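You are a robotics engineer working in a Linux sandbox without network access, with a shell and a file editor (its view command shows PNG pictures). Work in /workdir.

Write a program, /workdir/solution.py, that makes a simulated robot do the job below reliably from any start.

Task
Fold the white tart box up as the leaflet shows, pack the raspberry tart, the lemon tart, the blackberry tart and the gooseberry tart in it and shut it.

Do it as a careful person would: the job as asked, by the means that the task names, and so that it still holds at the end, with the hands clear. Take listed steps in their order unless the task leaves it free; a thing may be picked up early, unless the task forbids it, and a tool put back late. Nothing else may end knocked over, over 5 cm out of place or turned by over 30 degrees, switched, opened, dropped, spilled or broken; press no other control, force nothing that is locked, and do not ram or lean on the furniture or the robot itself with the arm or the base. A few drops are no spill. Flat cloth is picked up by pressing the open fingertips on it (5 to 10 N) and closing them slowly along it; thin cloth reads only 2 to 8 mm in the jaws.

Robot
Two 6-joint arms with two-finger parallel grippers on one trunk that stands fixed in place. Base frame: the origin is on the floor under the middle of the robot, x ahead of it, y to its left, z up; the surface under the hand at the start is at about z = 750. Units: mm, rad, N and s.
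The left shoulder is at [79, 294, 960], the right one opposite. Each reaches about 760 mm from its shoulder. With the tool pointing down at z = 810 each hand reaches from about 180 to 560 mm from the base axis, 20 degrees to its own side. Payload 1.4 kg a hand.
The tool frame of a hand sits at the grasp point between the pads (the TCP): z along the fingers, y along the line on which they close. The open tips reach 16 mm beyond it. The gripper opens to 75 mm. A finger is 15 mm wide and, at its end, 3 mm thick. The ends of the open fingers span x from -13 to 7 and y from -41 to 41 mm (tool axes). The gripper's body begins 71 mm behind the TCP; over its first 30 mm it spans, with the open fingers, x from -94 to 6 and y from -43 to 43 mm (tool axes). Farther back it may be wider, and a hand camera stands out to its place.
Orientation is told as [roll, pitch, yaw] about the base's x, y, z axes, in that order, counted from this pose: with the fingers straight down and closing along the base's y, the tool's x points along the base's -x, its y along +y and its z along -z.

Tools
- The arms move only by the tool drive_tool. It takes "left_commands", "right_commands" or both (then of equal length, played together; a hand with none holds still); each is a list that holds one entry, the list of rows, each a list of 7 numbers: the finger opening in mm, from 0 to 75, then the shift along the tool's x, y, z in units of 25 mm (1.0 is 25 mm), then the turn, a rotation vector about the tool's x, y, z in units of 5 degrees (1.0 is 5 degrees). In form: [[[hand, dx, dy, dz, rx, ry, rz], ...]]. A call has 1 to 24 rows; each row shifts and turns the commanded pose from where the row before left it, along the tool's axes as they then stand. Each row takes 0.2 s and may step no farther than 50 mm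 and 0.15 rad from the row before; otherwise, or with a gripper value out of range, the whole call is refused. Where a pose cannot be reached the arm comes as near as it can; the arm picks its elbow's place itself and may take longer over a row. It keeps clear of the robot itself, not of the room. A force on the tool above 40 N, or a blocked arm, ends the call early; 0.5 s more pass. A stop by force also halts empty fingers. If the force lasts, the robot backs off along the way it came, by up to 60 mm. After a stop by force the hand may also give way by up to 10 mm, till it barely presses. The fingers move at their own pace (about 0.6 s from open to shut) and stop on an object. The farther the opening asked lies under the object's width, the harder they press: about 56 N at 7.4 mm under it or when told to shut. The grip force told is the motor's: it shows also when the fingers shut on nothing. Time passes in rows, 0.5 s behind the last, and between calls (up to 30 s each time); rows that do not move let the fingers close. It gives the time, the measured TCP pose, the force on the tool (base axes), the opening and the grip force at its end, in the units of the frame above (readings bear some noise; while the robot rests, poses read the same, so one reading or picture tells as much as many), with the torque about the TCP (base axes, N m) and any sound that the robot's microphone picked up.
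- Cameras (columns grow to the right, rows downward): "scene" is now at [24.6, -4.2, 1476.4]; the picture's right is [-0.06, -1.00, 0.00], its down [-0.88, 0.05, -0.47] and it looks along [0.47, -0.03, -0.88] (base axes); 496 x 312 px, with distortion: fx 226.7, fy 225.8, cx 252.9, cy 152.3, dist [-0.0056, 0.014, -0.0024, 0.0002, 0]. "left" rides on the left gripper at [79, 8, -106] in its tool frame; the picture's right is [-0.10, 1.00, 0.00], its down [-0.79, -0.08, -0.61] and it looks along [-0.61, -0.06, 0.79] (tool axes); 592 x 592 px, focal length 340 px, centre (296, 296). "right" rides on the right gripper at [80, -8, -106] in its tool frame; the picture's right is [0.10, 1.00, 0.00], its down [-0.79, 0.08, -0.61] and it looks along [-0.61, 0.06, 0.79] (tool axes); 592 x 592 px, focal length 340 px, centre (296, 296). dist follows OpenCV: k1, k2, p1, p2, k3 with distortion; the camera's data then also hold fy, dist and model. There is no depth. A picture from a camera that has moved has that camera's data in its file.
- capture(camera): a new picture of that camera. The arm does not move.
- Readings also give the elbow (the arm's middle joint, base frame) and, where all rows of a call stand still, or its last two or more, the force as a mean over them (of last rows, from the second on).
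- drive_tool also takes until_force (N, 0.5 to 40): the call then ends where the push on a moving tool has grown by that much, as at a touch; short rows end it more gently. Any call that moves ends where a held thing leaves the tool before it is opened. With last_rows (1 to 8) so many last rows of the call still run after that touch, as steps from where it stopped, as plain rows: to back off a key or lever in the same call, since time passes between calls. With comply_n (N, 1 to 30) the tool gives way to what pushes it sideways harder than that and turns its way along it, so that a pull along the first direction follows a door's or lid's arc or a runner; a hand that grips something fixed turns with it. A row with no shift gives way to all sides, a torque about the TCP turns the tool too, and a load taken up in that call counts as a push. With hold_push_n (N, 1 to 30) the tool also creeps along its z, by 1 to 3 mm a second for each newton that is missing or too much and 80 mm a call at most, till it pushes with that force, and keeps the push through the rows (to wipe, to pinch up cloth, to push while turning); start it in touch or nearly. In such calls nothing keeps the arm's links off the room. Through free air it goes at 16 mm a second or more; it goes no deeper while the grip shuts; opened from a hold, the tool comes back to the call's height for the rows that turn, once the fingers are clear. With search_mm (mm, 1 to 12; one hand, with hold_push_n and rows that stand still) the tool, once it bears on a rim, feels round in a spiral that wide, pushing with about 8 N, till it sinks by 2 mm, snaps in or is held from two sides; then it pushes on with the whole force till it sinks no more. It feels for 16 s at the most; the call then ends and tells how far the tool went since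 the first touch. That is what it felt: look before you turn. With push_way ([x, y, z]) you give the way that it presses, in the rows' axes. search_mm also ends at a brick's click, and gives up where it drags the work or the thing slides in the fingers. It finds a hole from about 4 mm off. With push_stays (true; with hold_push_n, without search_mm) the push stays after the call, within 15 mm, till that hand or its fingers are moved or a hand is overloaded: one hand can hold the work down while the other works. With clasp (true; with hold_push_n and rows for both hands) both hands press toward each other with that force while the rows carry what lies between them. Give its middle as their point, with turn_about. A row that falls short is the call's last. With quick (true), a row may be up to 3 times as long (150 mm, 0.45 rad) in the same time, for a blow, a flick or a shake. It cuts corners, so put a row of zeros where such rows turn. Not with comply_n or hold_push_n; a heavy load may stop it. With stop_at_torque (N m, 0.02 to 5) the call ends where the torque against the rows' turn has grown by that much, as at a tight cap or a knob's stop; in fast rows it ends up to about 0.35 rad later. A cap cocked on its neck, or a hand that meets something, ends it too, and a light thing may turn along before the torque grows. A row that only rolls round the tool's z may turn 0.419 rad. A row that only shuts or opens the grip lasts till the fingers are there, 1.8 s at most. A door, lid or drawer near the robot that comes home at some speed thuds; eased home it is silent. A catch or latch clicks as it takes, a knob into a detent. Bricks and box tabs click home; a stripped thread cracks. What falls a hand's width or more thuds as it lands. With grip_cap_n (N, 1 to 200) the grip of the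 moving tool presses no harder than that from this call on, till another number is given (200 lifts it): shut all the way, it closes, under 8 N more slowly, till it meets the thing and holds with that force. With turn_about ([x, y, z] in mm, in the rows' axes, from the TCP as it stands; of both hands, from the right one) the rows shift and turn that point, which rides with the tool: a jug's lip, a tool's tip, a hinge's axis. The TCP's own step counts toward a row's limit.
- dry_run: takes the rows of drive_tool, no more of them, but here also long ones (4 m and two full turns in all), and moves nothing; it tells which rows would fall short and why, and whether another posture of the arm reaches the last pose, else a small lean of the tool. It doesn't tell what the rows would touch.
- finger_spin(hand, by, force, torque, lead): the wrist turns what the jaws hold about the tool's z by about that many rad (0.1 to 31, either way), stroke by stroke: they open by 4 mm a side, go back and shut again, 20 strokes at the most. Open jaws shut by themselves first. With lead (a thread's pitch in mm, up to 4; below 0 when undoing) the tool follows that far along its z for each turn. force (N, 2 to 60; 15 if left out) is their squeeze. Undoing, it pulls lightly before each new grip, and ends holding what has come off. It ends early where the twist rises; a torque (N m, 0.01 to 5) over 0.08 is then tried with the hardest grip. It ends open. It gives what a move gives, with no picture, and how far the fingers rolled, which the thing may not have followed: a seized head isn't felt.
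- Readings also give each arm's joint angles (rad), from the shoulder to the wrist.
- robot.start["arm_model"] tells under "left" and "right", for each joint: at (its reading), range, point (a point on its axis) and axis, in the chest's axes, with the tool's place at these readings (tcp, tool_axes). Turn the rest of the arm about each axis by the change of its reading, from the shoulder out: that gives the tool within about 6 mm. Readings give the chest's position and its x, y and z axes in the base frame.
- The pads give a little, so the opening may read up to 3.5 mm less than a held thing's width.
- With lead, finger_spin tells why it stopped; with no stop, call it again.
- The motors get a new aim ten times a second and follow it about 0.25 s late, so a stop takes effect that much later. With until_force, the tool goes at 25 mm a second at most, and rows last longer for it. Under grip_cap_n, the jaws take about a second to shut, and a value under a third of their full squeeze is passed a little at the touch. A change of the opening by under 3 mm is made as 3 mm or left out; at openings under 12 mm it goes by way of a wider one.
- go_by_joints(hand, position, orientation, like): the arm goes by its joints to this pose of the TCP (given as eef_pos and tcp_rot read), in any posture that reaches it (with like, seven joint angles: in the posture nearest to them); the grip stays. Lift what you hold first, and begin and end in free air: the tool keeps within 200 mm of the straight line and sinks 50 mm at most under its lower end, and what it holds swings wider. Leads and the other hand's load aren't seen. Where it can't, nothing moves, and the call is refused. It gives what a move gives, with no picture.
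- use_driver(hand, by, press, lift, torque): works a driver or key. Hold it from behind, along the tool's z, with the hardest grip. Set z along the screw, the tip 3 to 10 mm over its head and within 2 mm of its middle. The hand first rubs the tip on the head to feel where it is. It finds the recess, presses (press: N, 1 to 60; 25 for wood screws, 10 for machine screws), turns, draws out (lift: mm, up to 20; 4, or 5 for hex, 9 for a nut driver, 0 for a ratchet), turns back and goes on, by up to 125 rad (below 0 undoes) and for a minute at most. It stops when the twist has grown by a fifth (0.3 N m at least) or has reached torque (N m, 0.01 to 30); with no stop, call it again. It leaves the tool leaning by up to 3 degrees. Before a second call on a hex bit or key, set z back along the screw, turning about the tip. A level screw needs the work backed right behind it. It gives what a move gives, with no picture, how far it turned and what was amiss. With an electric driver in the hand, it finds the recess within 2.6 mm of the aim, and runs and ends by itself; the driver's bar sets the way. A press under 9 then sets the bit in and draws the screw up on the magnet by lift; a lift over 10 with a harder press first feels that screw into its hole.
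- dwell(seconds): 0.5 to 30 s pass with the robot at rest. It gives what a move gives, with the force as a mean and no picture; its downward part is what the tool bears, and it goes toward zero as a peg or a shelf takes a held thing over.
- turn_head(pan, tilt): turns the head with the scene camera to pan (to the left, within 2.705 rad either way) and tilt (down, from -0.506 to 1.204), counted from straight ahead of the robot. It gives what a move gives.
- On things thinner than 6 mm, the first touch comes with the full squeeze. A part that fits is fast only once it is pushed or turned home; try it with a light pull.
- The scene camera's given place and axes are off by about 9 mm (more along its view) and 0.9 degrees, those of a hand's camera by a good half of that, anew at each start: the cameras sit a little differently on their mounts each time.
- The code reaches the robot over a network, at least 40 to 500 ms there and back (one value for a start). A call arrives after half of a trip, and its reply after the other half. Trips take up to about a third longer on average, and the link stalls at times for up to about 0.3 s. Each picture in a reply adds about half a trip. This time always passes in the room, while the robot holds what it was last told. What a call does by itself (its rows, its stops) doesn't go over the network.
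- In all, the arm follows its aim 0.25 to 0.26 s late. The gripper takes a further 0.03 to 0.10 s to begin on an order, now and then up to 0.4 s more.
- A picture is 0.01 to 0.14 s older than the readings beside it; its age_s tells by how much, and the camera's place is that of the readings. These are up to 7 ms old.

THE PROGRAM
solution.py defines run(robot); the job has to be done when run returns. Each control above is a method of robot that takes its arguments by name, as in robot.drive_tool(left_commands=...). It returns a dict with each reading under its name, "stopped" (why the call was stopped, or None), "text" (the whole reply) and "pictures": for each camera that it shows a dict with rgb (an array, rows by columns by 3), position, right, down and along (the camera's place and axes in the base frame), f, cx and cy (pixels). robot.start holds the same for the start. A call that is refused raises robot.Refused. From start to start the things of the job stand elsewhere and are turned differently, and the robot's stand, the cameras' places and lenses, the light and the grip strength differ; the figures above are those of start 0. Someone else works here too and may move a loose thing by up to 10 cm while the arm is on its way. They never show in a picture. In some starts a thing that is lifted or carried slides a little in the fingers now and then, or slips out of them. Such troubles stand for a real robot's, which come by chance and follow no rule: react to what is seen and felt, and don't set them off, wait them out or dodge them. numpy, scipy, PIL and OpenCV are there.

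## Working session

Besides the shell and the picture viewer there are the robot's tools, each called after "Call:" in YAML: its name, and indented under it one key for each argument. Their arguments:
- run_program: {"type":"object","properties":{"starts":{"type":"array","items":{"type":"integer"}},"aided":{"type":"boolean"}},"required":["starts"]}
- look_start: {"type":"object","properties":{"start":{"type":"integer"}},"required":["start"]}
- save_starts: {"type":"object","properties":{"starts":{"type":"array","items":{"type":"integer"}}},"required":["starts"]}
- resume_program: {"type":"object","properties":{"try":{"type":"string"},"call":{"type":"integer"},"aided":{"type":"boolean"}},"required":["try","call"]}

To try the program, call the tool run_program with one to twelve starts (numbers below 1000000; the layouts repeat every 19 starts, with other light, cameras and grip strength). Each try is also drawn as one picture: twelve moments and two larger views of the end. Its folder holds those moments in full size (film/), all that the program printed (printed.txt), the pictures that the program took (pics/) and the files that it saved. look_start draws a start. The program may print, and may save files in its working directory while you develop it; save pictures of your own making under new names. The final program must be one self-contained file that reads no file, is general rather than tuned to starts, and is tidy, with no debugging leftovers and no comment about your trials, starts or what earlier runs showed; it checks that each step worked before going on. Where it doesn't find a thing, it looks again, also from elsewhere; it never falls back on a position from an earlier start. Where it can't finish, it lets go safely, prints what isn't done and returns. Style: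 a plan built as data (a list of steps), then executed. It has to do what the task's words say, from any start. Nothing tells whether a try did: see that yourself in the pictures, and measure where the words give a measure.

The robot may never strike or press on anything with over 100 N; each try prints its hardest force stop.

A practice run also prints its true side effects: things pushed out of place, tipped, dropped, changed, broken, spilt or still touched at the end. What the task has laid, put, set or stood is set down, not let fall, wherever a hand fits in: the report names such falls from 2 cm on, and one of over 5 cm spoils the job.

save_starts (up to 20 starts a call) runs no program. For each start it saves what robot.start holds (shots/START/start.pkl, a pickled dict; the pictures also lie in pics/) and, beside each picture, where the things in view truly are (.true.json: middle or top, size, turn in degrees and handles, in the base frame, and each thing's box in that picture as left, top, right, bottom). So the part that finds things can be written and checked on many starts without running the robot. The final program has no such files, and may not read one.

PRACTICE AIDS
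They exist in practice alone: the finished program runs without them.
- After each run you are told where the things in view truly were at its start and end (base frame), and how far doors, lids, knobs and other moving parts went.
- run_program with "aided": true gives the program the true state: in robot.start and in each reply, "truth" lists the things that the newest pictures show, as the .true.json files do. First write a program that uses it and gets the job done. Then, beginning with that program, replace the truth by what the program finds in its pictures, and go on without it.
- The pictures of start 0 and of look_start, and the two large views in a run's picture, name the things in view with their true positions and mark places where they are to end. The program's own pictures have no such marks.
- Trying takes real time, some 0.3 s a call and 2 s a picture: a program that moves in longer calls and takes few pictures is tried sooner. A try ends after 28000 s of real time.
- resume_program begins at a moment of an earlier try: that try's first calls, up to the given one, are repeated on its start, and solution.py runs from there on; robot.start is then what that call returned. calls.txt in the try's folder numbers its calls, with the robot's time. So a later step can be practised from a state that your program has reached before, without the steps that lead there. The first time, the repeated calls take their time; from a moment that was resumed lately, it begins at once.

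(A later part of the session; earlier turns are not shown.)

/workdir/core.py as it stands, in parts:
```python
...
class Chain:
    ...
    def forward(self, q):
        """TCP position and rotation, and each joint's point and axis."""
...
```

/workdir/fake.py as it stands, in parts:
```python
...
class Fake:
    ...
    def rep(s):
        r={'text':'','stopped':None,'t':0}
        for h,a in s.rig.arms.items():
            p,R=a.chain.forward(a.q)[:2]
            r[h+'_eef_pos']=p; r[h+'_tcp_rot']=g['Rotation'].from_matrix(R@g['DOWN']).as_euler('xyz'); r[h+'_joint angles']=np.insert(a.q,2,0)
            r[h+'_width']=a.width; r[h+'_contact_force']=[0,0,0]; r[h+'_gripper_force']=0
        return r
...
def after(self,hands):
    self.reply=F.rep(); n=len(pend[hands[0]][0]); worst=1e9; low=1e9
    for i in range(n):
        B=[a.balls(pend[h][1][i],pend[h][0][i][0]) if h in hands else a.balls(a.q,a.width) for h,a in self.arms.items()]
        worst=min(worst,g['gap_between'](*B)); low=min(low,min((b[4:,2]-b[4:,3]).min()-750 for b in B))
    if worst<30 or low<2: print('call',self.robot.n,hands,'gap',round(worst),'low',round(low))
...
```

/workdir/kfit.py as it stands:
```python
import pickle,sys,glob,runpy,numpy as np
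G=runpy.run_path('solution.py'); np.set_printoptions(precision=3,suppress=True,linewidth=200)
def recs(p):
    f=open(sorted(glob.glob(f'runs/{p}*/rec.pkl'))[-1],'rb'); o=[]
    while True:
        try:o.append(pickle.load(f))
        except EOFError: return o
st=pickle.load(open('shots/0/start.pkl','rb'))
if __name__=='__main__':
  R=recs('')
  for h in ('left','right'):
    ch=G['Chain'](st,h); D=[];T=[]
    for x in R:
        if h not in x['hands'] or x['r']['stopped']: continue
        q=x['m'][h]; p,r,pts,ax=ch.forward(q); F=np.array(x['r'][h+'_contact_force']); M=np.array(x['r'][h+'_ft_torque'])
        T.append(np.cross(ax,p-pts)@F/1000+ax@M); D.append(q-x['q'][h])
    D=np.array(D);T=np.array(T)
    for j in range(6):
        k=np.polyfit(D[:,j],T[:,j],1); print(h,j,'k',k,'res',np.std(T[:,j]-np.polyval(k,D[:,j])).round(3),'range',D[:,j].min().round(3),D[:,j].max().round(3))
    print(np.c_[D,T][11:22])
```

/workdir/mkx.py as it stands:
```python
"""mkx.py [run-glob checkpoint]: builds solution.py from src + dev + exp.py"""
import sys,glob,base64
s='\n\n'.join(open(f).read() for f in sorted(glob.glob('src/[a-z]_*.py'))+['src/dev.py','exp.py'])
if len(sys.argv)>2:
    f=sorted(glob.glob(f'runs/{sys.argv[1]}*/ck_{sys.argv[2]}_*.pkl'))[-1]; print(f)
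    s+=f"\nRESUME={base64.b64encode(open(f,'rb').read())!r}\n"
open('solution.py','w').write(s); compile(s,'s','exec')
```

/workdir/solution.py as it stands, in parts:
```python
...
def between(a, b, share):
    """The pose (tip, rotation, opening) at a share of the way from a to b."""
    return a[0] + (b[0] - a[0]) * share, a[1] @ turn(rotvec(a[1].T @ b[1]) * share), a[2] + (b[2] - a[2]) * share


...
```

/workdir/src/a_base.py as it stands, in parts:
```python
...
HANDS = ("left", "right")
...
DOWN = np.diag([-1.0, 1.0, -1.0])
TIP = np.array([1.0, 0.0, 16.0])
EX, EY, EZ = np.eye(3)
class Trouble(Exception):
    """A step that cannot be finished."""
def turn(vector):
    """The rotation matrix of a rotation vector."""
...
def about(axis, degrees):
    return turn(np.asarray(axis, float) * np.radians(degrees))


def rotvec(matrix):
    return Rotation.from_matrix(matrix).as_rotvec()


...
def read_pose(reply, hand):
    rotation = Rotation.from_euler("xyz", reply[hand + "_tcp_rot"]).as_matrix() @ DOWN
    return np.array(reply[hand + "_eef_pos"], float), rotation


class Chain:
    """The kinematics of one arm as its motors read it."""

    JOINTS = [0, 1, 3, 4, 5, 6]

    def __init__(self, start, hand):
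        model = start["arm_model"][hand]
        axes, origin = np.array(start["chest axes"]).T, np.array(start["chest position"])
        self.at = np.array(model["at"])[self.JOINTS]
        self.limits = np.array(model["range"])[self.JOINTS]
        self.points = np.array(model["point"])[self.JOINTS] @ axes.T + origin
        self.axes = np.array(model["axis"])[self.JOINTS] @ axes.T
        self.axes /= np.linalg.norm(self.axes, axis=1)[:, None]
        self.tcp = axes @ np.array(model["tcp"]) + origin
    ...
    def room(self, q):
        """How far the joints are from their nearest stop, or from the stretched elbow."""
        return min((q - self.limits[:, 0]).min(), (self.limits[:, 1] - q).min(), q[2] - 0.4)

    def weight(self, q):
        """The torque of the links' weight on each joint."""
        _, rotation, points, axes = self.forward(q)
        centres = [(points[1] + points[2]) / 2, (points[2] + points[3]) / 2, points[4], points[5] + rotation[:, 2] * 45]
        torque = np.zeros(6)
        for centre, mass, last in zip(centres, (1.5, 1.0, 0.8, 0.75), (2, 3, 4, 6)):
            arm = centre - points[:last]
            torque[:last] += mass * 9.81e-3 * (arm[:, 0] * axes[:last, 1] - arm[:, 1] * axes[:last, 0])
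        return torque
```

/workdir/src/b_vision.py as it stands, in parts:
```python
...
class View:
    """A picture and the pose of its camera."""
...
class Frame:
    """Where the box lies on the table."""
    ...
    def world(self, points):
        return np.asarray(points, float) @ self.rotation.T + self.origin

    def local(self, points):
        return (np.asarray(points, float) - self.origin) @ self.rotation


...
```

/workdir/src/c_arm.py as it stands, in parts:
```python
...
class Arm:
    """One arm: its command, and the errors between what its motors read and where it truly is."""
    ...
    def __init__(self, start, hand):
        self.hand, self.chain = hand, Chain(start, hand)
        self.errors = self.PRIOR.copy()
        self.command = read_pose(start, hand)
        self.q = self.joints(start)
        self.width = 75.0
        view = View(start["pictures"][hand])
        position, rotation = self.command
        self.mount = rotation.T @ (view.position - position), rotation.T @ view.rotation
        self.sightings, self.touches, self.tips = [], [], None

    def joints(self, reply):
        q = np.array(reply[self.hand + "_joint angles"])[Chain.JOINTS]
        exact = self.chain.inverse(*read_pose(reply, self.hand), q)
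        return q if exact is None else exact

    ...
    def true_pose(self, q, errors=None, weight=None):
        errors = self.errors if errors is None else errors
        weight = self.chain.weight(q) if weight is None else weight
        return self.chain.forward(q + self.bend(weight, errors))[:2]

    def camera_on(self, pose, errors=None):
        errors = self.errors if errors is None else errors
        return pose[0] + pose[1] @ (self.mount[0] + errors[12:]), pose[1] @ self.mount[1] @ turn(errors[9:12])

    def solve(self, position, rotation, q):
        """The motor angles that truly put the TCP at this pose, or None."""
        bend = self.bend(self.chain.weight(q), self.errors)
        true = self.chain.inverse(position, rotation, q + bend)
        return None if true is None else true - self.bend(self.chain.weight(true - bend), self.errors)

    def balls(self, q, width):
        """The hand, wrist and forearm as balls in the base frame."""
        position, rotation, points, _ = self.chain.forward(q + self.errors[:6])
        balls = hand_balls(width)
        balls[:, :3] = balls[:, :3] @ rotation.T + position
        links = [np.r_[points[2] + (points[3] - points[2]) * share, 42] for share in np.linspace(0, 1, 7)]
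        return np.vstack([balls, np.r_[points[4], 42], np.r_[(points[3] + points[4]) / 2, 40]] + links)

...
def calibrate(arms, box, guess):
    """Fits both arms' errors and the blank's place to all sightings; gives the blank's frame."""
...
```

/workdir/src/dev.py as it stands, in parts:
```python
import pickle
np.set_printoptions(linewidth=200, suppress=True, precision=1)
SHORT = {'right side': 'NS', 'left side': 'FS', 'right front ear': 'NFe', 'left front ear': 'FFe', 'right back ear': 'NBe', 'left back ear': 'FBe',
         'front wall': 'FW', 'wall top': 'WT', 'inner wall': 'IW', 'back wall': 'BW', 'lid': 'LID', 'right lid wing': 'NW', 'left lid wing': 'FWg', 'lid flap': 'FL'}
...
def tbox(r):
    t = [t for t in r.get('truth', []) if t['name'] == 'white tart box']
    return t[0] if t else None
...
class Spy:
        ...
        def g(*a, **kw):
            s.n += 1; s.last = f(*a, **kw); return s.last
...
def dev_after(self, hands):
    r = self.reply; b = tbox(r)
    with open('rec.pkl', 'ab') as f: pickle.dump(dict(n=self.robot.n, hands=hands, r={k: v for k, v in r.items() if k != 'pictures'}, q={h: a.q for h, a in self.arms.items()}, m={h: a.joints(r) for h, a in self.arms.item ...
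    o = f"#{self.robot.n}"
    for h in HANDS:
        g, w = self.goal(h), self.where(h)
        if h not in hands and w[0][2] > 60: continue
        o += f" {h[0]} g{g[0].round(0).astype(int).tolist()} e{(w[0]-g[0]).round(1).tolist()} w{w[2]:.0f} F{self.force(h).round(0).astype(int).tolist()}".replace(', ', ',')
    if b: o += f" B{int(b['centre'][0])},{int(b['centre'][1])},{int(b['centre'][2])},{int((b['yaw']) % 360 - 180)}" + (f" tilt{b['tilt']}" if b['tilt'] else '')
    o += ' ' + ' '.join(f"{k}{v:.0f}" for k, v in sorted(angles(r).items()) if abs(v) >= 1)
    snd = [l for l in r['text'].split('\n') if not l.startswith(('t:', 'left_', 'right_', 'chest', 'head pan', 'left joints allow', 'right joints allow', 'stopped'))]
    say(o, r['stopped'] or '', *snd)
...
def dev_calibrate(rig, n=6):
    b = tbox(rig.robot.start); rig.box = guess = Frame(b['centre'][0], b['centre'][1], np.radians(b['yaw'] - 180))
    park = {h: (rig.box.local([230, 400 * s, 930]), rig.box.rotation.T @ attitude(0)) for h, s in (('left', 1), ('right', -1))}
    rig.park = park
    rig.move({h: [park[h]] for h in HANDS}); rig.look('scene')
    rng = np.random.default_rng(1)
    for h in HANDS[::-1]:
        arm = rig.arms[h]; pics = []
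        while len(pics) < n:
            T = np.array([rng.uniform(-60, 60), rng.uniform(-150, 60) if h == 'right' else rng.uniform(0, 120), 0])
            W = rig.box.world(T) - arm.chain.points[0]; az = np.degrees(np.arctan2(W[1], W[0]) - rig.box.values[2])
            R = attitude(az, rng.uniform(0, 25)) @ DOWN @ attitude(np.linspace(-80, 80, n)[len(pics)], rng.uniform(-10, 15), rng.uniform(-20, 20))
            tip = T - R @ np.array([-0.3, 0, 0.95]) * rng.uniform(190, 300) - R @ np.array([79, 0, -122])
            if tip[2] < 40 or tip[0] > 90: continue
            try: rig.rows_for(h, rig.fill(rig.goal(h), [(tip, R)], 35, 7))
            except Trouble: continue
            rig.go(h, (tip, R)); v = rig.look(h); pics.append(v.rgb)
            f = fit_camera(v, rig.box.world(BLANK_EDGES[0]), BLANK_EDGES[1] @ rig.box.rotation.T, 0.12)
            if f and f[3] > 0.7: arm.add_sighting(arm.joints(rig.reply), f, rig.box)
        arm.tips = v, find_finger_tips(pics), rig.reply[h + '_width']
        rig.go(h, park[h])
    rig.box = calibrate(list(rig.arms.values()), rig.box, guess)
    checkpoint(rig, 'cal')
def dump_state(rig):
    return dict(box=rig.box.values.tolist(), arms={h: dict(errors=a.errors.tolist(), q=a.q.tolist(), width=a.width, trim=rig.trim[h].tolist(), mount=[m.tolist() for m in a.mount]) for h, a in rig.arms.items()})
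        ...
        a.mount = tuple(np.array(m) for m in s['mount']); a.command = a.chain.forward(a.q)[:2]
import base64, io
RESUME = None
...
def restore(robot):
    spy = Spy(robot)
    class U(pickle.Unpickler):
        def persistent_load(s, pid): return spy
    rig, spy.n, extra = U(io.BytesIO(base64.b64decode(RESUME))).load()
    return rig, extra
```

```bash
cd /workdir && head -30 runs/014_start0/log.txt | cut -c1-420
```

```text
#29 r g[-180,-30,60] e[-2.4,-2.9,0.8] w0 F[-2,-4,1]  
#30 r g[-180,-30,8] e[-2.2,-1.7,1.6] w0 F[1,0,2]  
#31 r g[-180,-30,-4] e[-1.8,-2.2,5.1] w0 F[-1,-1,19]  
#32 r g[-180,-30,-8] e[-2.6,-4.3,8.0] w0 F[-2,1,27]  
#33 r g[-180,-30,-14] e[-4.1,-6.9,10.9] w0 F[-3,1,37]  
#34 r g[-184,-36,-2] e[0.0,0.0,0.0] w1 F[-2,3,28]  stopped in row 2 (right hand): the force on the tool passed its limit at 49 N (the readings are from after the stop); the commanded pose is now the measured one stops so far: 1, the hardest at 49 N
#35 r g[-183,-33,1] e[0.0,0.0,0.0] w0 F[-2,1,20]  stopped in row 4 (right hand): the force on the tool passed its limit at 47 N (the readings are from after the stop); the commanded pose is now the measured one stops so far: 2, the hardest at 49 N
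#36 r g[-183,-33,1] e[0.0,0.0,0.0] w0 F[0,4,18]  stopped in row 5 (right hand): the force on the tool passed its limit at 47 N (the readings are from after the stop); the commanded pose is now the measured one stops so far: 3, the hardest at 49 N
#37 r g[-182,-33,1] e[0.0,0.0,0.0] w0 F[-2,1,20]  stopped in row 4 (right hand): the force on the tool passed its limit at 58 N (the readings are from after the stop); the commanded pose is now the measured one stops so far: 4, the hardest at 58 N
#38 r g[-183,-33,1] e[0.0,0.0,0.0] w0 F[-2,5,20]  stopped in row 5 (right hand): the force on the tool passed its limit at 49 N (the readings are from after the stop); the commanded pose is now the measured one stops so far: 5, the hardest at 58 N
#39 r g[-183,-33,1] e[0.0,0.0,0.0] w0 F[-1,2,21]  stopped in row 5 (right hand): the force on the tool passed its limit at 47 N (the readings are from after the stop); the commanded pose is now the measured one stops so far: 6, the hardest at 58 N
#40 r g[-183,-33,1] e[0.0,0.0,0.0] w0 F[1,3,18]  stopped in row 5 (right hand): the force on the tool passed its limit at 46 N (the readings are from after the stop); the commanded pose is now the measured one stops so far: 7, the hardest at 58 N
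#41 r g[-180,-30,60] e[2.7,-0.6,-5.7] w0 F[-1,1,-1]   stops so far: 7, the hardest at 58 N
#42 r g[-174,-33,49] e[-0.4,-5.0,-3.2] w0 F[0,1,0]   stops so far: 7, the hardest at 58 N
#43 r g[-180,-18,73] e[-0.5,-0.9,-4.4] w0 F[-1,-4,1]   stops so far: 7, the hardest at 58 N
#44 r g[-177,-35,57] e[-4.6,-3.8,-4.6] w0 F[1,4,-1]   stops so far: 7, the hardest at 58 N
#45 r g[-192,-20,69] e[1.5,-3.1,-4.1] w0 F[-1,-5,1]   stops so far: 7, the hardest at 58 N
#46 r g[-185,-40,59] e[-3.8,-2.6,-4.5] w0 F[1,4,-2]   stops so far: 7, the hardest at 58 N
#47 r g[-183,-39,48] e[-4.4,-2.7,-3.9] w0 F[-1,-4,1]   stops so far: 7, the hardest at 58 N
#48 r g[-149,-289,180] e[1.6,-3.9,-2.1] w0 F[-4,1,-1]   stops so far: 7, the hardest at 58 N
#49 r g[-180,-30,60] e[15.7,-162.9,74.3] w0 F[3,1,1]   right hand out of reach, approached as far as the arm can: row 4 (row 4: the arm would meet the robot's body; short by 20.0 mm and 0.035 rad) stops so far: 7, the hardest at 58 N
#50 r g[-180,-30,8] e[17.7,-162.2,126.3] w0 F[3,1,1]   right hand out of reach, approached as far as the arm can: row 1 (row 1: the arm would meet the robot's body; short by 10.0 mm and 0.0 rad) stops so far: 7, the hardest at 58 N
#51 r g[-178,-30,-3] e[15.6,-162.2,137.7] w0 F[4,0,2]   right hand out of reach, approached as far as the arm can: row 1 (row 1: the arm would meet the robot's body; short by 4.0 mm and 0.0 rad) stops so far: 7, the hardest at 58 N
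#52 r g[-176,-30,-7] e[15.5,-162.7,139.6] w0 F[0,1,2]   stops so far: 7, the hardest at 58 N
#53 r g[-173,-30,-12] e[11.9,-163.0,143.6] w0 F[3,1,2]   right hand out of reach, approached as far as the arm can: row 1 (row 1: the arm would meet the robot's body; short by 3.0 mm and 0.0 rad) stops so far: 7, the hardest at 58 N
#54 r g[-170,-30,-17] e[8.9,-163.1,148.8] w0 F[3,2,1]   right hand out of reach, approached as far as the arm can: row 1 (row 1: the arm would meet the robot's body; short by 3.0 mm and 0.0 rad) stops so far: 7, the hardest at 58 N
#55 r g[-182,-17,-12] e[20.9,-176.4,143.6] w0 F[2,2,1]   right hand out of reach, approached as far as the arm can: row 1 (row 1: the arm would meet the robot's body; short by 5.0 mm and 0.017 rad) stops so far: 7, the hardest at 58 N
#56 r g[-160,-32,-12] e[23.1,-175.5,138.1] w0 F[-4,0,0]   stops so far: 7, the hardest at 58 N
#57 r g[-169,-15,-12] e[25.8,-175.7,140.5] w0 F[1,0,1]   stops so far: 7, the hardest at 58 N
#58 r g[-173,-29,-12] e[26.8,-175.9,141.9] w0 F[4,2,0]   stops so far: 7, the hardest at 58 N
```

```bash
cd /workdir && cat > k2.py <<'E'
from kfit import *
R=recs('014')
for h,ns in (('right',list(range(29,34))+list(range(41,48))),('left',range(69,108))):
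    ch=G['Chain'](st,h)
    for x in R:
        if x['n'] not in ns or h not in x['hands']: continue
        q=x['m'][h]; p,r,pts,ax=ch.forward(q); F=np.array(x['r'][h+'_contact_force']); M=np.array(x['r'][h+'_ft_torque'])
        print(x['n'],'S' if x['r']['stopped'] else ' ',((q-x['q'][h])*1000).round().astype(int),(np.cross(ax,p-pts)@F/1000+ax@M).round(2),F,M)
E
python3 k2.py
```

```text
29   [-5 -5  4 10 -7 13] [-0.13  0.41  1.46  0.99 -0.01  0.09] [-2.7 -2.9  0.6] [0.02 0.05 0.  ]
30   [ 0 -5  1 13 -5  2] [-0.09 -0.59 -0.43  0.01  0.08 -0.03] [ 0.5 -0.1  2.3] [0.03 0.04 0.01]
31   [  1 -17  -2  28  -1   2] [ 0.12 -4.23 -1.88  0.84  0.22  0.08] [-1.6 -0.5 18.6] [ 0.18  0.05 -0.04]
32   [  0 -23  -7  50   1   3] [ 0.55 -6.6  -3.77  0.69  0.24  0.02] [-1.1  1.8 27.2] [0.2  0.06 0.01]
33   [  1 -30  -8  72   3   4] [ 0.71 -8.68 -4.51  1.22  0.26  0.11] [-2.3  1.9 36.7] [ 0.34  0.07 -0.03]
41   [ -6   7  18 -36   5  -4] [ 0.32  0.25  0.07 -0.16 -0.22  0.04] [-0.6  1.1 -1.4] [ 0.01 -0.04  0.  ]
42   [-8 12  4  3  3  3] [ 0.08 -0.13 -0.41 -0.21 -0.03  0.06] [0.5 1.1 0.1] [-0.07  0.01 -0.07]
43   [ -4   9   9 -14  -7  -6] [-0.46  0.23  1.31  0.95  0.27 -0.  ] [-1.7 -3.9  0.9] [ 0.03 -0.03  0.03]
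44   [ 5 16  6  2 -1 17] [ 0.3  -0.14 -1.14 -0.84 -0.3   0.07] [ 1.7  3.4 -1.4] [ 0.01  0.08 -0.1 ]
45   [ -5   3  16 -19   7  -7] [-0.36  0.3   1.52  1.08  0.21  0.01] [-2.3 -4.1  1. ] [ 0.04 -0.04  0.03]
46   [ 2 20  0  4 -6 10] [ 0.27 -0.19 -1.39 -1.02 -0.23  0.02] [ 2.4  3.7 -1.6] [-0.01  0.06 -0.06]
47   [ 1  8 11 -6 -9 15] [-0.45  0.46  1.55  1.03  0.21  0.07] [-1.9 -3.8  0.8] [ 0.    0.04 -0.02]
69   [  4   2 -11  10  13  22] [ 0.13 -0.35  0.22  0.26 -0.05  0.09] [-1.6  0.9  1.8] [0.05 0.   0.07]
70   [ -1   3 -12   7  12  15] [-0.03 -1.05 -0.69 -0.24 -0.01  0.05] [-0.1  0.   3.2] [0.06 0.02 0.06]
71   [ -5 -13 -11  27  -3  12] [-0.56 -7.6  -0.28  0.69 -0.29  0.15] [-10.1  12.7  31. ] [0.12 0.03 0.01]
72 S [0 0 0 0 0 0] [-0.25 -4.79 -0.3   0.39 -0.19  0.06] [-6.3  7.6 19.3] [ 0.12 -0.02 -0.01]
73 S [0 0 0 0 0 0] [-0.68 -3.5  -0.39  0.22  0.06  0.02] [-3.3  6.1 13.9] [0.09 0.04 0.01]
74 S [0 0 0 0 0 0] [-0.32 -4.89 -1.39 -0.14 -0.14  0.04] [-3.8  5.2 17.8] [0.14 0.02 0.01]
75 S [0 0 0 0 0 0] [-0.86 -4.3  -0.99 -0.02  0.04  0.06] [-2.9  6.2 16.1] [0.09 0.06 0.05]
76 S [0 0 0 0 0 0] [-0.32 -3.18 -0.33  0.14 -0.16  0.08] [-3.7  4.9 12.5] [ 0.09 -0.05  0.05]
77 S [0 0 0 0 0 0] [-0.82 -3.68 -1.72 -0.43  0.09  0.01] [-0.3  3.3 12.2] [0.14 0.03 0.05]
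78 S [0 0 0 0 0 0] [-0.11 -1.85  0.75  0.68 -0.1   0.08] [-4.5  5.   8.9] [ 0.03 -0.06  0.03]
79 S [0 0 0 0 0 0] [-0.53 -3.39 -0.82 -0.15  0.02  0.07] [-2.6  4.5 12.6] [0.06 0.01 0.08]
80   [  2 -28  -3  -8  -6  13] [-1.23 -7.64 -1.49 -0.62 -0.16  0.13] [-6.3 11.  29.3] [0.12 0.03 0.11]
81   [ -9   2  11 -24 -22 -10] [-0.33  0.92  0.72  0.22  0.2  -0.05] [ 0.7  0.6 -2.8] [-0.03 -0.02 -0.01]
82   [ -1  -7   5  29 -10 -18] [ 0.03 -0.03 -1.07 -0.64  0.   -0.09] [ 2.8 -2.6 -1.2] [ 0.04  0.06 -0.07]
83   [ 3 -6 10  2 -9  3] [ 0.01  0.46  1.59  0.94 -0.04  0.13] [-3.1  3.   0.4] [-0.03  0.03  0.04]
84   [  2 -12  16  -1   5 -15] [ 0.61  0.43  1.61  1.02 -0.21  0.07] [-4.3  2.   0.4] [ 0.05 -0.06 -0.03]
85   [  3 -11  -3  40   8   2] [-0.   -0.23  0.26  0.31  0.02  0.06] [-1.1  1.   1.5] [0.1  0.02 0.04]
86   [ -1   0  -7  37 -16 -16] [ 0.24  0.16 -0.77 -0.5  -0.11 -0.06] [ 2.  -2.7 -1.6] [ 0.03  0.07 -0.07]
87   [  4  -3   3  26  -9 -16] [ 0.1   0.37  0.61  0.35 -0.04 -0.05] [-0.7  0.7 -0.5] [ 0.07  0.04 -0.08]
88   [ 8 -1 -1  1 10  6] [ 0.21  0.28  1.05  0.55 -0.33  0.15] [-1.9 -2.5 -1.6] [-0.02 -0.06  0.04]
89   [  4 -10  18  -9  -4 -11] [-0.11  0.66  1.84  1.33  0.13 -0.09] [-3.5  4.3  0.2] [ 0.03 -0.04 -0.03]
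90   [ 5 -1  9 13 -2 -7] [-0.06 -0.18  0.26  0.36  0.01  0.01] [-0.7  0.9  1.2] [0.02 0.02 0.02]
91   [ 4 -9  4 23 -2 -7] [ 0.18 -4.74 -3.37 -0.46 -0.08  0.01] [ 2.4 -3.1 11.3] [ 0.02 -0.09 -0.04]
92   [  2 -12  -4  40  -3  -6] [ 0.34 -4.48 -1.1   1.43 -0.21 -0.  ] [-3.1  2.  14.5] [-0.06 -0.11 -0.01]
93   [  3 -22  -7  58  -4  -7] [ 0.44 -8.96 -4.43  0.84 -0.34  0.05] [-0.4 -1.3 24.8] [-0.11 -0.19 -0.01]
94   [  2 -25  -9  78  -5  -6] [  0.39 -10.29  -4.66   1.35  -0.37   0.02] [-1.  -0.4 29.3] [-0.18 -0.23 -0.02]
95   [  4 -16 -10  97 -44  -4] [ 1.   -9.1  -4.45  0.95 -0.72  0.14] [-1.4 -2.4 25.4] [-0.01 -0.15 -0.02]
96   [ -3 -24  -8  35  -7   9] [-0.81 -9.5  -5.66  0.07  0.08  0.1 ] [ 4.4 -2.  24.3] [-0.12 -0.18  0.13]
97   [  2 -17 -14  59 -27  18] [  0.12 -10.25  -6.52  -0.23  -0.46   0.24] [ 3.5 -4.6 26.6] [ 0.07 -0.01  0.11]
98   [  1 -24   6  84   9 -29] [-0.84 -8.42 -3.57  1.48  0.18 -0.23] [ 1.5  2.2 23.8] [-0.15 -0.13 -0.12]
99   [  2 -20  -6  81 -63  17] [ 0.73 -9.14 -4.5   0.97 -0.65  0.21] [-1.  -2.3 25.4] [-0.16  0.    0.12]
100   [  2 -23 -15  17 -15   4] [ -0.03 -10.65  -7.01  -0.41  -0.16   0.05] [ 4.6 -4.8 27.5] [0.1  0.07 0.  ]
101   [  7  10   9 -15   1 -14] [-0.09  0.44  0.04 -0.23  0.05 -0.06] [ 0.8 -0.3 -1.5] [ 0.    0.03 -0.05]
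102   [  6   0  14  -6   6 -16] [ 0.12  0.84  1.34  0.74  0.03 -0.05] [-2.5  2.3 -1.2] [ 0.01 -0.05 -0.02]
103   [ -2   9  -1  15 -10 -17] [-0.06 -0.47 -1.62 -1.22 -0.02  0.  ] [ 3.6 -3.5 -0.7] [-0.03  0.05 -0.05]
104   [ 5 11  2  6 11  7] [-0.05  0.19 -0.86 -0.98  0.02  0.15] [ 2.3 -2.6 -2. ] [ 0.01 -0.07  0.11]
105   [-1  0  2 15 -7 -1] [-0.13 -0.66 -0.36  0.08  0.05 -0.02] [0.3 0.2 1.9] [-0.01  0.02  0.  ]
106   [ 2 -8 15 -4  9  6] [ 0.19  0.5   2.02  1.68 -0.01  0.08] [-5.4  4.3  1.1] [ 0.05 -0.07  0.07]
107   [  0  10   3  14   9 -13] [-0.17  0.44 -0.27 -0.55  0.18 -0.08] [ 1.8 -0.9 -1.9] [ 0.06 -0.03 -0.06]
```

```bash
cd /workdir
python3 - <<'E'
s=open('src/a_base.py').read()
s=s.replace('''    JOINTS = [0, 1, 3, 4, 5, 6]
''','''    JOINTS = [0, 1, 3, 4, 5, 6]
    STIFFNESS = np.array([300.0, 300.0, 300.0, 11.0, 11.0, 11.0])
''')
s=s.replace('''    def weight(self, q):''','''    def wind_up(self, q, push):
        """How far the joints' commands must lie beyond q for the finger tips to push with this force."""
        position, rotation, points, axes = self.forward(q)
        return np.cross(axes, position + rotation @ TIP - points) @ push / 1000 / self.STIFFNESS

    def weight(self, q):''')
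open('src/a_base.py','w').write(s)
E
cat > src/d_rig.py <<'E'
def attitude(yaw, lean=0.0, tilt=0.0):
    """A hand's rotation in the box frame, in degrees.

    At yaw 0 the fingers close along Y and the camera is on the -X side. Lean swings the finger tips away
    from the camera's side; tilt swings them toward the tool's +y.
    """
    return about(EZ, yaw) @ about(EY, -lean) @ about(EX, tilt) @ DOWN


class Pose:
    """The middle of the finger tips, the hand's rotation, its opening and the force that it pushes with."""

    def __init__(self, tip, rotation, width=0.0, push=(0, 0, 0)):
        self.tip, self.rotation, self.width, self.push = np.array(tip, float), rotation, float(width), np.array(push, float)

    def but(self, tip=None, rotation=None, width=None, push=None, shift=(0, 0, 0)):
        return Pose((self.tip if tip is None else np.array(tip, float)) + shift, self.rotation if rotation is None else rotation,
                    self.width if width is None else width, self.push if push is None else push)

    def toward(self, other, share):
        return Pose(self.tip + (other.tip - self.tip) * share, self.rotation @ turn(rotvec(self.rotation.T @ other.rotation) * share),
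                    self.width + (other.width - self.width) * share, self.push + (other.push - self.push) * share)


class Rig:
    """Moves the finger tips to true poses in the box frame."""

    def __init__(self, robot):
        self.robot, self.reply = robot, robot.start
        self.arms = {hand: Arm(robot.start, hand) for hand in HANDS}
        self.box = Frame(400, 0, 0)
        self.trim = {hand: np.zeros(3) for hand in HANDS}
        self.goals = {hand: self.where(hand) for hand in HANDS}

    def set_box(self, box):
        """Takes a new estimate of the box's frame; the hands stay where they are."""
        change = box.rotation.T @ self.box.rotation
        for hand, goal in self.goals.items():
            self.goals[hand] = Pose(box.local(self.box.world(goal.tip)), change @ goal.rotation, goal.width, change @ goal.push)
            self.trim[hand] = change @ self.trim[hand]
        self.box = box

    def where(self, hand):
        """The pose that the hand has got to."""
        arm = self.arms[hand]
        position, rotation = arm.true_pose(arm.joints(self.reply))
        return Pose(self.box.local(position + rotation @ TIP), self.box.rotation.T @ rotation, self.reply[hand + "_width"])

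    def force(self, hand):
        return np.array(self.reply[hand + "_contact_force"]) @ self.box.rotation

    def joints_for(self, hand, pose, q, trim=np.zeros(3)):
        rotation = self.box.rotation @ pose.rotation
        return self.arms[hand].solve(self.box.world(pose.tip + trim) - rotation @ TIP, rotation, q)

    def fill(self, start, poses, speed, spin):
        """The poses with so many more between them that no row is longer than speed (mm) or spin (degrees)."""
        rows = []
        for pose in poses:
            length = max((np.linalg.norm(pose.tip - start.tip) + np.linalg.norm(pose.push - start.push)) / speed,
                         np.degrees(np.linalg.norm(rotvec(start.rotation.T @ pose.rotation))) / spin,
                         np.linalg.norm(pose.push - start.push) / 4)
            count = max(1, int(np.ceil(length - 1e-3)))
            rows += [start.toward(pose, (i + 1) / count) for i in range(count)]
            start = pose
        return rows

    def rows_for(self, hand, poses):
        """The rows of drive_tool for these poses, and the joints' commands after each."""
        arm = self.arms[hand]
        (position, rotation), q, rows, angles = arm.command, arm.q, [], []
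        for pose in poses:
            q = self.joints_for(hand, pose, q, self.trim[hand])
            command = None if q is None else q + arm.chain.wind_up(q, self.box.rotation @ pose.push)
            if q is None or arm.chain.room(command) < 0.035:
                raise Trouble(f"the {hand} hand cannot reach {np.round(pose.tip)} of the box")
            p, r = arm.chain.forward(command)[:2]
            row = np.r_[np.clip(pose.width, 0, 75), rotation.T @ (p - position) / 25, rotvec(rotation.T @ r) / np.radians(5)]
            rows.append([float(value) for value in row])
            angles.append(command)
            position, rotation = p, r
        return rows, angles

    def move(self, paths, speed=35.0, spin=6.5, rest=0, **options):
        """Takes each hand through its list of poses; says whether no stop came in between."""
        poses = {hand: self.fill(self.goals[hand], path, speed, spin) for hand, path in paths.items()}
        count = max(map(len, poses.values())) + rest
        poses = {hand: path + path[-1:] * (count - len(path)) for hand, path in poses.items()}
        planned = {hand: self.rows_for(hand, path) for hand, path in poses.items()}
        for first in range(0, count, 24):
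            last = min(first + 24, count)
            commands = {hand + "_commands": [rows[first:last]] for hand, (rows, _) in planned.items()}
            self.reply = self.robot.drive_tool(**commands, **options)
            short = [hand for hand in paths if f"{hand} hand out of reach" in self.reply["text"]]
            for hand, (rows, angles) in planned.items():
                arm = self.arms[hand]
                arm.q, self.goals[hand] = angles[last - 1], poses[hand][last - 1]
                arm.command = arm.chain.forward(arm.q)[:2]
                if self.reply["stopped"] or hand in short:
                    self.take_over(hand)
            self.after(list(paths))
            if short:
                raise Trouble(f"the {short[0]} arm is in the robot's own way")
            if self.reply["stopped"]:
                return False
        return True

    def take_over(self, hand):
        """Goes on from where the hand is, after a call that was cut short."""
        arm = self.arms[hand]
        arm.q, arm.command, self.trim[hand] = arm.joints(self.reply), read_pose(self.reply, hand), np.zeros(3)
        self.goals[hand] = self.where(hand).but(width=self.goals[hand].width)

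    def after(self, hands):
        pass

    def go(self, hand, *path, **options):
        return self.move({hand: list(path)}, **options)

    def settle(self, hand, within=1.0, rounds=3, axes=(1, 1, 1)):
        """Shifts the command until the tips rest at their goal despite the joints' friction."""
        for _ in range(rounds):
            miss = (self.goals[hand].tip - self.where(hand).tip) * axes
            if np.linalg.norm(miss) < within:
                return
            self.trim[hand] = np.clip(self.trim[hand] + 0.7 * miss, -12, 12)
            self.go(hand, self.goals[hand])

    def look(self, camera):
        """A new picture; a hand's camera is put where the calibration has it."""
        view = View(self.robot.capture(camera=camera)["pictures"][camera])
        if camera in HANDS:
            arm = self.arms[camera]
            view.position, view.rotation = arm.camera_on(arm.true_pose(arm.joints(self.reply)))
        return view
E
python3 - <<'E'
s=open('/workdir/src/dev.py').read()
s=s.replace("""        g, w = self.goal(h), self.where(h)
        if h not in hands and w[0][2] > 60: continue
        o += f" {h[0]} g{g[0].round(0).astype(int).tolist()} e{(w[0]-g[0]).round(1).tolist()} w{w[2]:.0f} F{self.force(h).round(0).astype(int).tolist()}".replace(', ', ',')""",
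"""        g, w = self.goals[h], self.where(h)
        if h not in hands and (w.tip[2] > 60 or not BOTH): continue
        o += f" {h[0]} g{g.tip.round(0).astype(int).tolist()} e{(w.tip-g.tip).round(1).tolist()} w{w.width:.0f} F{self.force(h).round(0).astype(int).tolist()}".replace(', ', ',')""")
s=s.replace("import pickle\n","import pickle\nBOTH = True\n",1)
s=s.replace("""    b = tbox(rig.robot.start); rig.box = guess = Frame(b['centre'][0], b['centre'][1], np.radians(b['yaw'] - 180))
    park = {h: (rig.box.local([230, 400 * s, 930]), rig.box.rotation.T @ attitude(0)) for h, s in (('left', 1), ('right', -1))}""",
"""    b = tbox(rig.robot.start); guess = Frame(b['centre'][0], b['centre'][1], np.radians(b['yaw'] - 180)); rig.set_box(guess)
    park = {h: Pose(rig.box.local([230, 400 * s, 930]), rig.box.rotation.T @ attitude(0), 75) for h, s in (('left', 1), ('right', -1))}""")
s=s.replace("rig.fill(rig.goal(h), [(tip, R)], 35, 7)","rig.fill(rig.goals[h], [Pose(tip, R, 75)], 35, 7)").replace("rig.go(h, (tip, R)); v","rig.go(h, Pose(tip, R, 75)); v")
s=s.replace("    rig.box = calibrate(list(rig.arms.values()), rig.box, guess)\n","    rig.set_box(calibrate(list(rig.arms.values()), rig.box, guess))\n    for h in HANDS: rig.goals[h] = rig.where(h)\n")
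i=s.index('def dump_state'); j=s.index('import base64')
s=s[:i]+s[j:]
s=s.replace("""    return rig, extra
""","""    if not hasattr(rig, 'goals'):
        rig.trim = {h: np.zeros(3) for h in HANDS}; rig.goals = {h: rig.where(h) for h in HANDS}; rig.park = {h: Pose(*p, 75) for h, p in rig.park.items()}
    return rig, extra
""")
s=s.replace("""not l.startswith(('t:',""","""not l.startswith(('stops so far', 't:',""")
open('/workdir/src/dev.py','w').write(s)
s=open('/workdir/fake.py').read()
s=s.replace("r[h+'_width']=a.width","r[h+'_width']=s.rig.goals[h].width").replace("a.balls(a.q,a.width)","a.balls(a.q,self.goals[h].width)")
open('/workdir/fake.py','w').write(s)
s=open('/workdir/src/c_arm.py').read()
s=s.replace("        self.width = 75.0\n","")
open('/workdir/src/c_arm.py','w').write(s)
E
cat > exp.py <<'E'
def finger(point,R,w,side,push=(0,0,0)):
    return Pose(np.array(point, float) - R[:, 1] * side * w / 2, R, w, push)
def run(robot):
    rig, _ = restore(robot)
    L=Pose([45,70,6],attitude(-60,40))
    rig.go('left',L.but(shift=[0,0,35])); rig.go('left',L,speed=8); rig.go('left',L.but(push=[0,0,-22]),speed=4)
    h='right'; R=about(EY,-10)@attitude(90); y=-50
    rig.go(h,finger([-143,y,25],R,75,1)); rig.go(h,finger([-143,y,8],R,75,1),rest=2)
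    rig.go(h,finger([-143,y,0],R,75,1),speed=3)
    P=np.array([9,0,0])
    rig.go(h,finger([-135,y,0],R,75,1,P),speed=3); rig.look(h)
    for z in (2,4,6,9,12):
        rig.go(h,finger([-135,y,z],R,75,1,P),speed=1)
    rig.look(h)
    for a in (20,30,45,60):
        rig.go(h,finger(np.array([-86.5,y,3.5])+about(EY,a)@[-49,0,0],R,75,1,P*np.cos(np.radians(a))),speed=3)
    rig.look(h)
    rig.go(h,finger(np.array([-86.5,y,1.5])+about(EY,a)@[-75,0,-10],R,75,1),speed=5)
    rig.go(h,Pose([-121,y,100],R,75))
    rig.look(h)
E
python3 mkx.py 007 cal && python3 fake.py
```

```text
runs/007_start0/ck_cal_28.pkl
call 31 ['left'] gap 292 low -12
call 32 ['right'] gap 52 low -12
call 33 ['right'] gap 48 low -12
call 34 ['right'] gap 47 low -12
call 35 ['right'] gap 20 low -12
call 37 ['right'] gap 20 low -12
call 38 ['right'] gap 21 low -12
call 39 ['right'] gap 23 low -12
call 40 ['right'] gap 24 low -12
call 41 ['right'] gap 26 low -12
call 43 ['right'] gap 28 low -12
call 44 ['right'] gap 33 low -12
call 45 ['right'] gap 37 low -12
call 46 ['right'] gap 41 low -12
call 48 ['right'] gap 46 low -12
call 49 ['right'] gap 73 low -12
fake ok
```

```bash
cd /workdir && sed -i 's/\[45,70,6\]/[55,78,6]/; s/y=-50/y=-62/' exp.py && python3 mkx.py 007 cal && python3 fake.py | tail -15 | head -5
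```

```text
runs/007_start0/ck_cal_28.pkl
call 33 ['right'] gap 66 low -12
call 34 ['right'] gap 66 low -12
call 35 ['right'] gap 38 low -12
call 37 ['right'] gap 38 low -12
call 38 ['right'] gap 39 low -12
```

Call:
resume_program:
  try: "007_start0"
  call: 28
  aided: true

```text
start 0: the program ran to its end; ended at 67 s after 22 calls; force stops 0; side effects: tart box is still touched; picture: runs/015_start0/film.png
truly, at the start (base frame, mm): white tart box middle [444.0, -156.0, 751.0], turned 166.0 degrees; raspberry tart middle [341.0, 183.0, 763.0], turned -32.0 degrees; white tart box inside top [444.0, -158.0, 753.0], turned 166.0 degrees; lemon tart middle [415.0, 138.0, 763.0], turned -32.0 degrees; blackberry tart middle [386.0, 256.0, 763.0], turned -32.0 degrees; gooseberry tart middle [460.0, 211.0, 763.0], turned -32.0 degrees; white tart box right side middle [336.0, -129.0, 751.0], turned to 0.0 degrees (shut 90.0, open 0.0); small baking sheet middle [401.0, 197.0, 755.0], turned -32.0 degrees; white tart box right front ear middle [365.0, -16.0, 751.0], turned to -0.0 degrees (shut 90.0, open 0.0); white tart box right back ear middle [309.0, -242.0, 751.0], turned to 0.0 degrees (shut 90.0, open 0.0); white tart box front wall middle [472.0, -44.0, 751.0], turned to -0.0 degrees (shut 90.0, open 0.0); white tart box wall top middle [479.0, -17.0, 751.0], turned to -0.0 degrees (shut 90.0, open 0.0); white tart box inner wall middle [486.0, 10.0, 751.0], turned to 0.0 degrees (shut 90.0, open 0.0); white tart box back wall middle [416.0, -269.0, 751.0], turned to -0.0 degrees (shut 90.0, open 0.0); white tart box left side middle [552.0, -183.0, 751.0], turned to 0.0 degrees (shut 90.0, open 0.0); white tart box left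 front ear middle [580.0, -69.0, 751.0], turned to -0.0 degrees (shut 90.0, open 0.0)
truly, at the end (base frame, mm): white tart box middle [450.0, -160.0, 751.0], turned 169.0 degrees; raspberry tart middle [341.0, 183.0, 763.0], turned -32.0 degrees; white tart box inside top [450.0, -162.0, 753.0], turned 169.0 degrees; lemon tart middle [415.0, 138.0, 763.0], turned -32.0 degrees; blackberry tart middle [386.0, 256.0, 763.0], turned -32.0 degrees; white tart box front wall middle [472.0, -46.0, 752.0], turned to 1.0 degrees (shut 90.0, open 0.0); white tart box left front ear middle [581.0, -65.0, 752.0], turned to 1.3 degrees (shut 90.0, open 0.0); white tart box wall top middle [477.0, -18.0, 752.0], turned to 0.0 degrees (shut 90.0, open 0.0); white tart box inner wall middle [482.0, 9.0, 753.0], turned to 0.0 degrees (shut 90.0, open 0.0); white tart box left side middle [560.0, -181.0, 752.0], turned to 0.0 degrees (shut 90.0, open 0.0); white tart box right side middle [341.0, -140.0, 752.0], turned to 0.1 degrees (shut 90.0, open 0.0); white tart box right back ear middle [320.0, -253.0, 752.0], turned to -0.0 degrees (shut 90.0, open 0.0); white tart box right front ear middle [363.0, -24.0, 752.0], turned to 1.2 degrees (shut 90.0, open 0.0); white tart box back wall middle [429.0, -274.0, 752.0], turned to 0.2 degrees (shut 90.0, open 0.0); white tart box right lid wing middle [308.0, -368.0, 752.0], turned to 0.0 degrees (shut 90.0, open 0.0); white tart box left back ear middle [538.0, -294.0, 752.0], turned to 0.2 degrees (shut 90.0, open 0.0)
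truly, parts that move: white tart box right side turns from 90 (shut) to 0 (open) degrees: 0 at the start, 0 to 7.2 on the way, 0.1 at the end; white tart box right front ear turns from 90 (shut) to 0 (open) degrees: -0 at the start, -0 to 1.2 on the way, 1.2 at the end; white tart box right back ear turns from 90 (shut) to 0 (open) degrees: 0 at the start, 0 to 0 on the way, -0 at the end; white tart box front wall turns from 90 (shut) to 0 (open) degrees: -0 at the start, -0 to 1.1 on the way, 1 at the end; white tart box wall top turns from 90 (shut) to 0 (open) degrees: -0 at the start, -0 to -0 on the way, 0 at the end; white tart box inner wall turns from 90 (shut) to 0 (open) degrees: 0 at the start, 0 to 0 on the way, 0 at the end; white tart box back wall turns from 90 (shut) to 0 (open) degrees: -0 at the start, -1.5 to 0.2 on the way, 0.2 at the end; white tart box left side turns from 90 (shut) to 0 (open) degrees: 0 at the start, 0 to 0 on the way, 0 at the end
```

```bash
cd /workdir && ./lg 30
```

```text
/workdir/runs/015_start0
#29 l g[55,78,41] e[2.7,-2.7,3.1] w0 F[-7,2,0] B444,-156,751,-14  
#30 l g[55,78,6] e[-0.0,1.7,3.5] w0 F[1,0,3] B444,-156,751,-14  
#31 l g[55,78,6] e[-10.6,7.6,-12.9] w0 F[3,-2,22] B444,-156,751,-14  
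#32 l g[55,78,6] e[-10.7,7.6,-13.0] w0 F[2,-2,23] r g[-106,-62,32] e[-4.9,-1.2,-0.2] w75 F[-2,-2,2] B444,-156,751,-14  
#33 l g[55,78,6] e[-10.7,7.6,-13.0] w0 F[2,-2,22] r g[-106,-62,15] e[-2.0,2.2,-0.8] w75 F[-1,-2,2] B444,-156,751,-14  
#34 l g[55,78,6] e[-10.7,7.6,-13.0] w0 F[1,-1,21] r g[-106,-62,7] e[-1.9,0.5,1.1] w75 F[-1,0,8] B444,-156,751,-14  
#35 l g[55,78,6] e[-10.5,7.7,-13.1] w0 F[3,-2,22] r g[-98,-62,7] e[4.2,-1.6,3.1] w75 F[-12,-5,4] B445,-157,752,-14  
#37 l g[55,78,6] e[-9.9,7.7,-12.9] w0 F[2,-1,20] r g[-98,-62,9] e[10.3,-6.8,3.6] w75 F[-8,-5,-2] B448,-159,752,-12  
#38 l g[55,78,6] e[-10.0,7.5,-12.9] w0 F[3,-1,20] r g[-98,-62,11] e[10.7,-6.9,2.4] w75 F[-8,-4,-4] B449,-159,752,-11 NS2 
#39 l g[55,78,6] e[-10.0,7.3,-12.8] w0 F[5,-1,21] r g[-98,-62,13] e[11.1,-7.2,2.4] w75 F[-6,-4,-6] B449,-160,752,-11 NS4 
#40 l g[55,78,6] e[-9.9,7.3,-12.8] w0 F[4,-1,20] r g[-98,-62,16] e[11.7,-7.1,1.8] w75 F[-6,-4,-6] B449,-160,752,-11 NS6 
#41 l g[55,78,6] e[-9.8,7.3,-12.7] w0 F[3,-1,20] r g[-98,-62,19] e[12.3,-7.5,2.4] w75 F[-5,-1,-6] B450,-160,753,-11 tilt1 BW-1 FFe1 FW1 NS7 
#43 l g[55,78,6] e[-9.7,7.3,-12.7] w0 F[3,-1,21] r g[-96,-62,27] e[34.9,11.4,7.6] w75 F[0,0,-3] B450,-160,752,-11 FFe1 FW1 NFe1 
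#44 l g[55,78,6] e[-9.7,7.4,-12.7] w0 F[4,-2,20] r g[-92,-62,35] e[35.5,12.3,7.8] w75 F[0,0,-3] B450,-160,752,-11 FFe1 FW1 NFe1 
#45 l g[55,78,6] e[-9.7,7.4,-12.7] w0 F[2,-1,20] r g[-84,-62,45] e[29.6,8.5,6.4] w75 F[0,1,-3] B450,-160,752,-11 FFe1 FW1 NFe1 
#46 l g[55,78,6] e[-9.7,7.4,-12.8] w0 F[3,-1,20] r g[-74,-62,52] e[22.0,6.3,5.2] w75 F[-2,-1,-2] B450,-160,752,-11 FFe1 FW1 NFe1 
#48 l g[55,78,6] e[-9.7,7.4,-12.8] w0 F[3,-1,20] r g[-96,-62,68] e[3.2,0.3,-0.5] w75 F[3,3,-2] B450,-160,751,-11 FFe1 FW1 NFe1 
#49 l g[55,78,6] e[-9.7,7.4,-12.8] w0 F[3,-1,21] r g[-121,-62,100] e[3.8,4.5,-1.3] w75 F[2,2,-1] B450,-160,751,-11 FFe1 FW1 NFe1 
```

```bash
cd /workdir && python3 - <<'E'
s=open('src/a_base.py').read()
s=s.replace('''    STIFFNESS = np.array([300.0, 300.0, 300.0, 11.0, 11.0, 11.0])
''','''    # The give of each joint in rad per N m: in its motor, which the readings show, and behind it, which they don't.
    GIVE = np.array([1 / 300] * 3 + [1 / 11] * 3)
    HIDDEN_GIVE = np.array([0.0012, 0.0012, 0.0016, 0.0065, 0.0065, 0.0065])
''')
s=s.replace('''    def wind_up(self, q, push):
        """How far the joints' commands must lie beyond q for the finger tips to push with this force."""
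''','''    def effort(self, q, push):
        """The joints' torques with which the finger tips push with this force."""
''').replace("@ push / 1000 / self.STIFFNESS","@ push / 1000")
open('src/a_base.py','w').write(s)
s=open('src/d_rig.py').read()
s=s.replace("q + arm.chain.wind_up(q, self.box.rotation @ pose.push)","q + arm.chain.effort(q, self.box.rotation @ pose.push) * (Chain.GIVE + Chain.HIDDEN_GIVE)")
s=s.replace('''        position, rotation = arm.true_pose(arm.joints(self.reply))
        return Pose(self.box.local''','''        position, rotation = arm.true_pose(self.joints(hand))
        return Pose(self.box.local''')
s=s.replace('''    def where(self, hand):''','''    def joints(self, hand):
        """The joints' angles, less what the hand's push has bent them by."""
        arm = self.arms[hand]
        q = arm.joints(self.reply)
        return q - arm.chain.effort(q, self.box.rotation @ self.goals[hand].push) * Chain.HIDDEN_GIVE

    def where(self, hand):''')
s=s.replace('''        self.goals = {hand: self.where(hand) for hand in HANDS}
''','''        self.goals = {hand: Pose(EZ, DOWN) for hand in HANDS}
        self.goals = {hand: self.where(hand) for hand in HANDS}
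''')
s=s.replace("self.goals[hand] = self.where(hand).but(width=self.goals[hand].width)","self.goals[hand] = self.goals[hand].but(push=np.zeros(3))\n        self.goals[hand] = self.where(hand).but(width=self.goals[hand].width)")
s=s.replace("arm.camera_on(arm.true_pose(arm.joints(self.reply)))","arm.camera_on(arm.true_pose(self.joints(camera)))")
open('src/d_rig.py','w').write(s)
s=open('src/dev.py').read()
s=s.replace("rig.trim = {h: np.zeros(3) for h in HANDS}; rig.goals","rig.trim = {h: np.zeros(3) for h in HANDS}; rig.goals = {h: Pose(EZ, DOWN) for h in HANDS}; rig.goals")
s=s.replace("""F{self.force(h).round(0).astype(int).tolist()}".replace""","""F{self.force(h).round(0).astype(int).tolist()} r{np.degrees(rotvec(w.rotation@g.rotation.T)).round(0).astype(int).tolist()} M{(np.array(r[h+'_ft_torque'])@self.box.rotation*100).round().astype(int).tolist()} G{r[h+'_gripper_force']:.0f}".replace""")
open('src/dev.py','w').write(s)
s=open('fake.py').read()
s=s.replace("r[h+'_gripper_force']=0","r[h+'_gripper_force']=0; r[h+'_ft_torque']=[0,0,0]")
s=s.replace("low=min(low,min((b[4:,2]-b[4:,3]).min()-750 for b in B))","low=min([low]+[(b[4:,2]-b[4:,3]).min()-750 for b,h in zip(B,self.arms) if not self.goals[h].push.any()])")
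open('fake.py','w').write(s)
E
cat > exp.py <<'E'
def finger(point,R,w,side,push=(0,0,0),width=None):
    return Pose(np.array(point, float) - R[:, 1] * side * w / 2, R, w if width is None else width, push)
def run(robot):
    rig, _ = restore(robot)
    h='right'; y=0; d=22
    R0=attitude(90)   # tool +y -> -X
    def P(phi,w,z=3,push=0,width=None):
        return finger([86.5-d,y,z],about(EY,-phi)@R0,w,1,[0,0,-push],width)
    rig.go(h,P(-3,75,25)); rig.go(h,P(-3,75,8),speed=6,rest=1); rig.settle(h)
    rig.go(h,P(-3,75,3),speed=2); rig.go(h,P(-3,75,3,18),rest=2); rig.look(h)
    rig.go(h,P(-3,72,3,18,0),spin=99,speed=99,rest=4,grip_cap_n=10)
    for phi in (-2,-1,0,2,5,10,15,20,30,40,50,60):
        a=np.radians(max(phi,0)); w=d*np.cos(a)+np.sqrt(49**2-(d*np.sin(a))**2)
        rig.go(h,P(phi,w,3,18,0),spin=2,rest=1)
        if phi in(10,30,60): rig.look(h)
    rig.go(h,P(phi,w,3,18,75),speed=99,rest=4); rig.look(h)
    rig.go(h,P(phi,w,3,0,75)); rig.go(h,rig.goals[h].but(shift=[-50,0,60])); rig.look(h)
    rig.robot.dwell(seconds=10); rig.go(h,rig.goals[h].but(shift=[0,0,10])); rig.look(h)
E
python3 mkx.py 007 cal && python3 fake.py
```

```text
runs/007_start0/ck_cal_28.pkl
call 52 ['right'] gap 402 low -38
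fake ok
```

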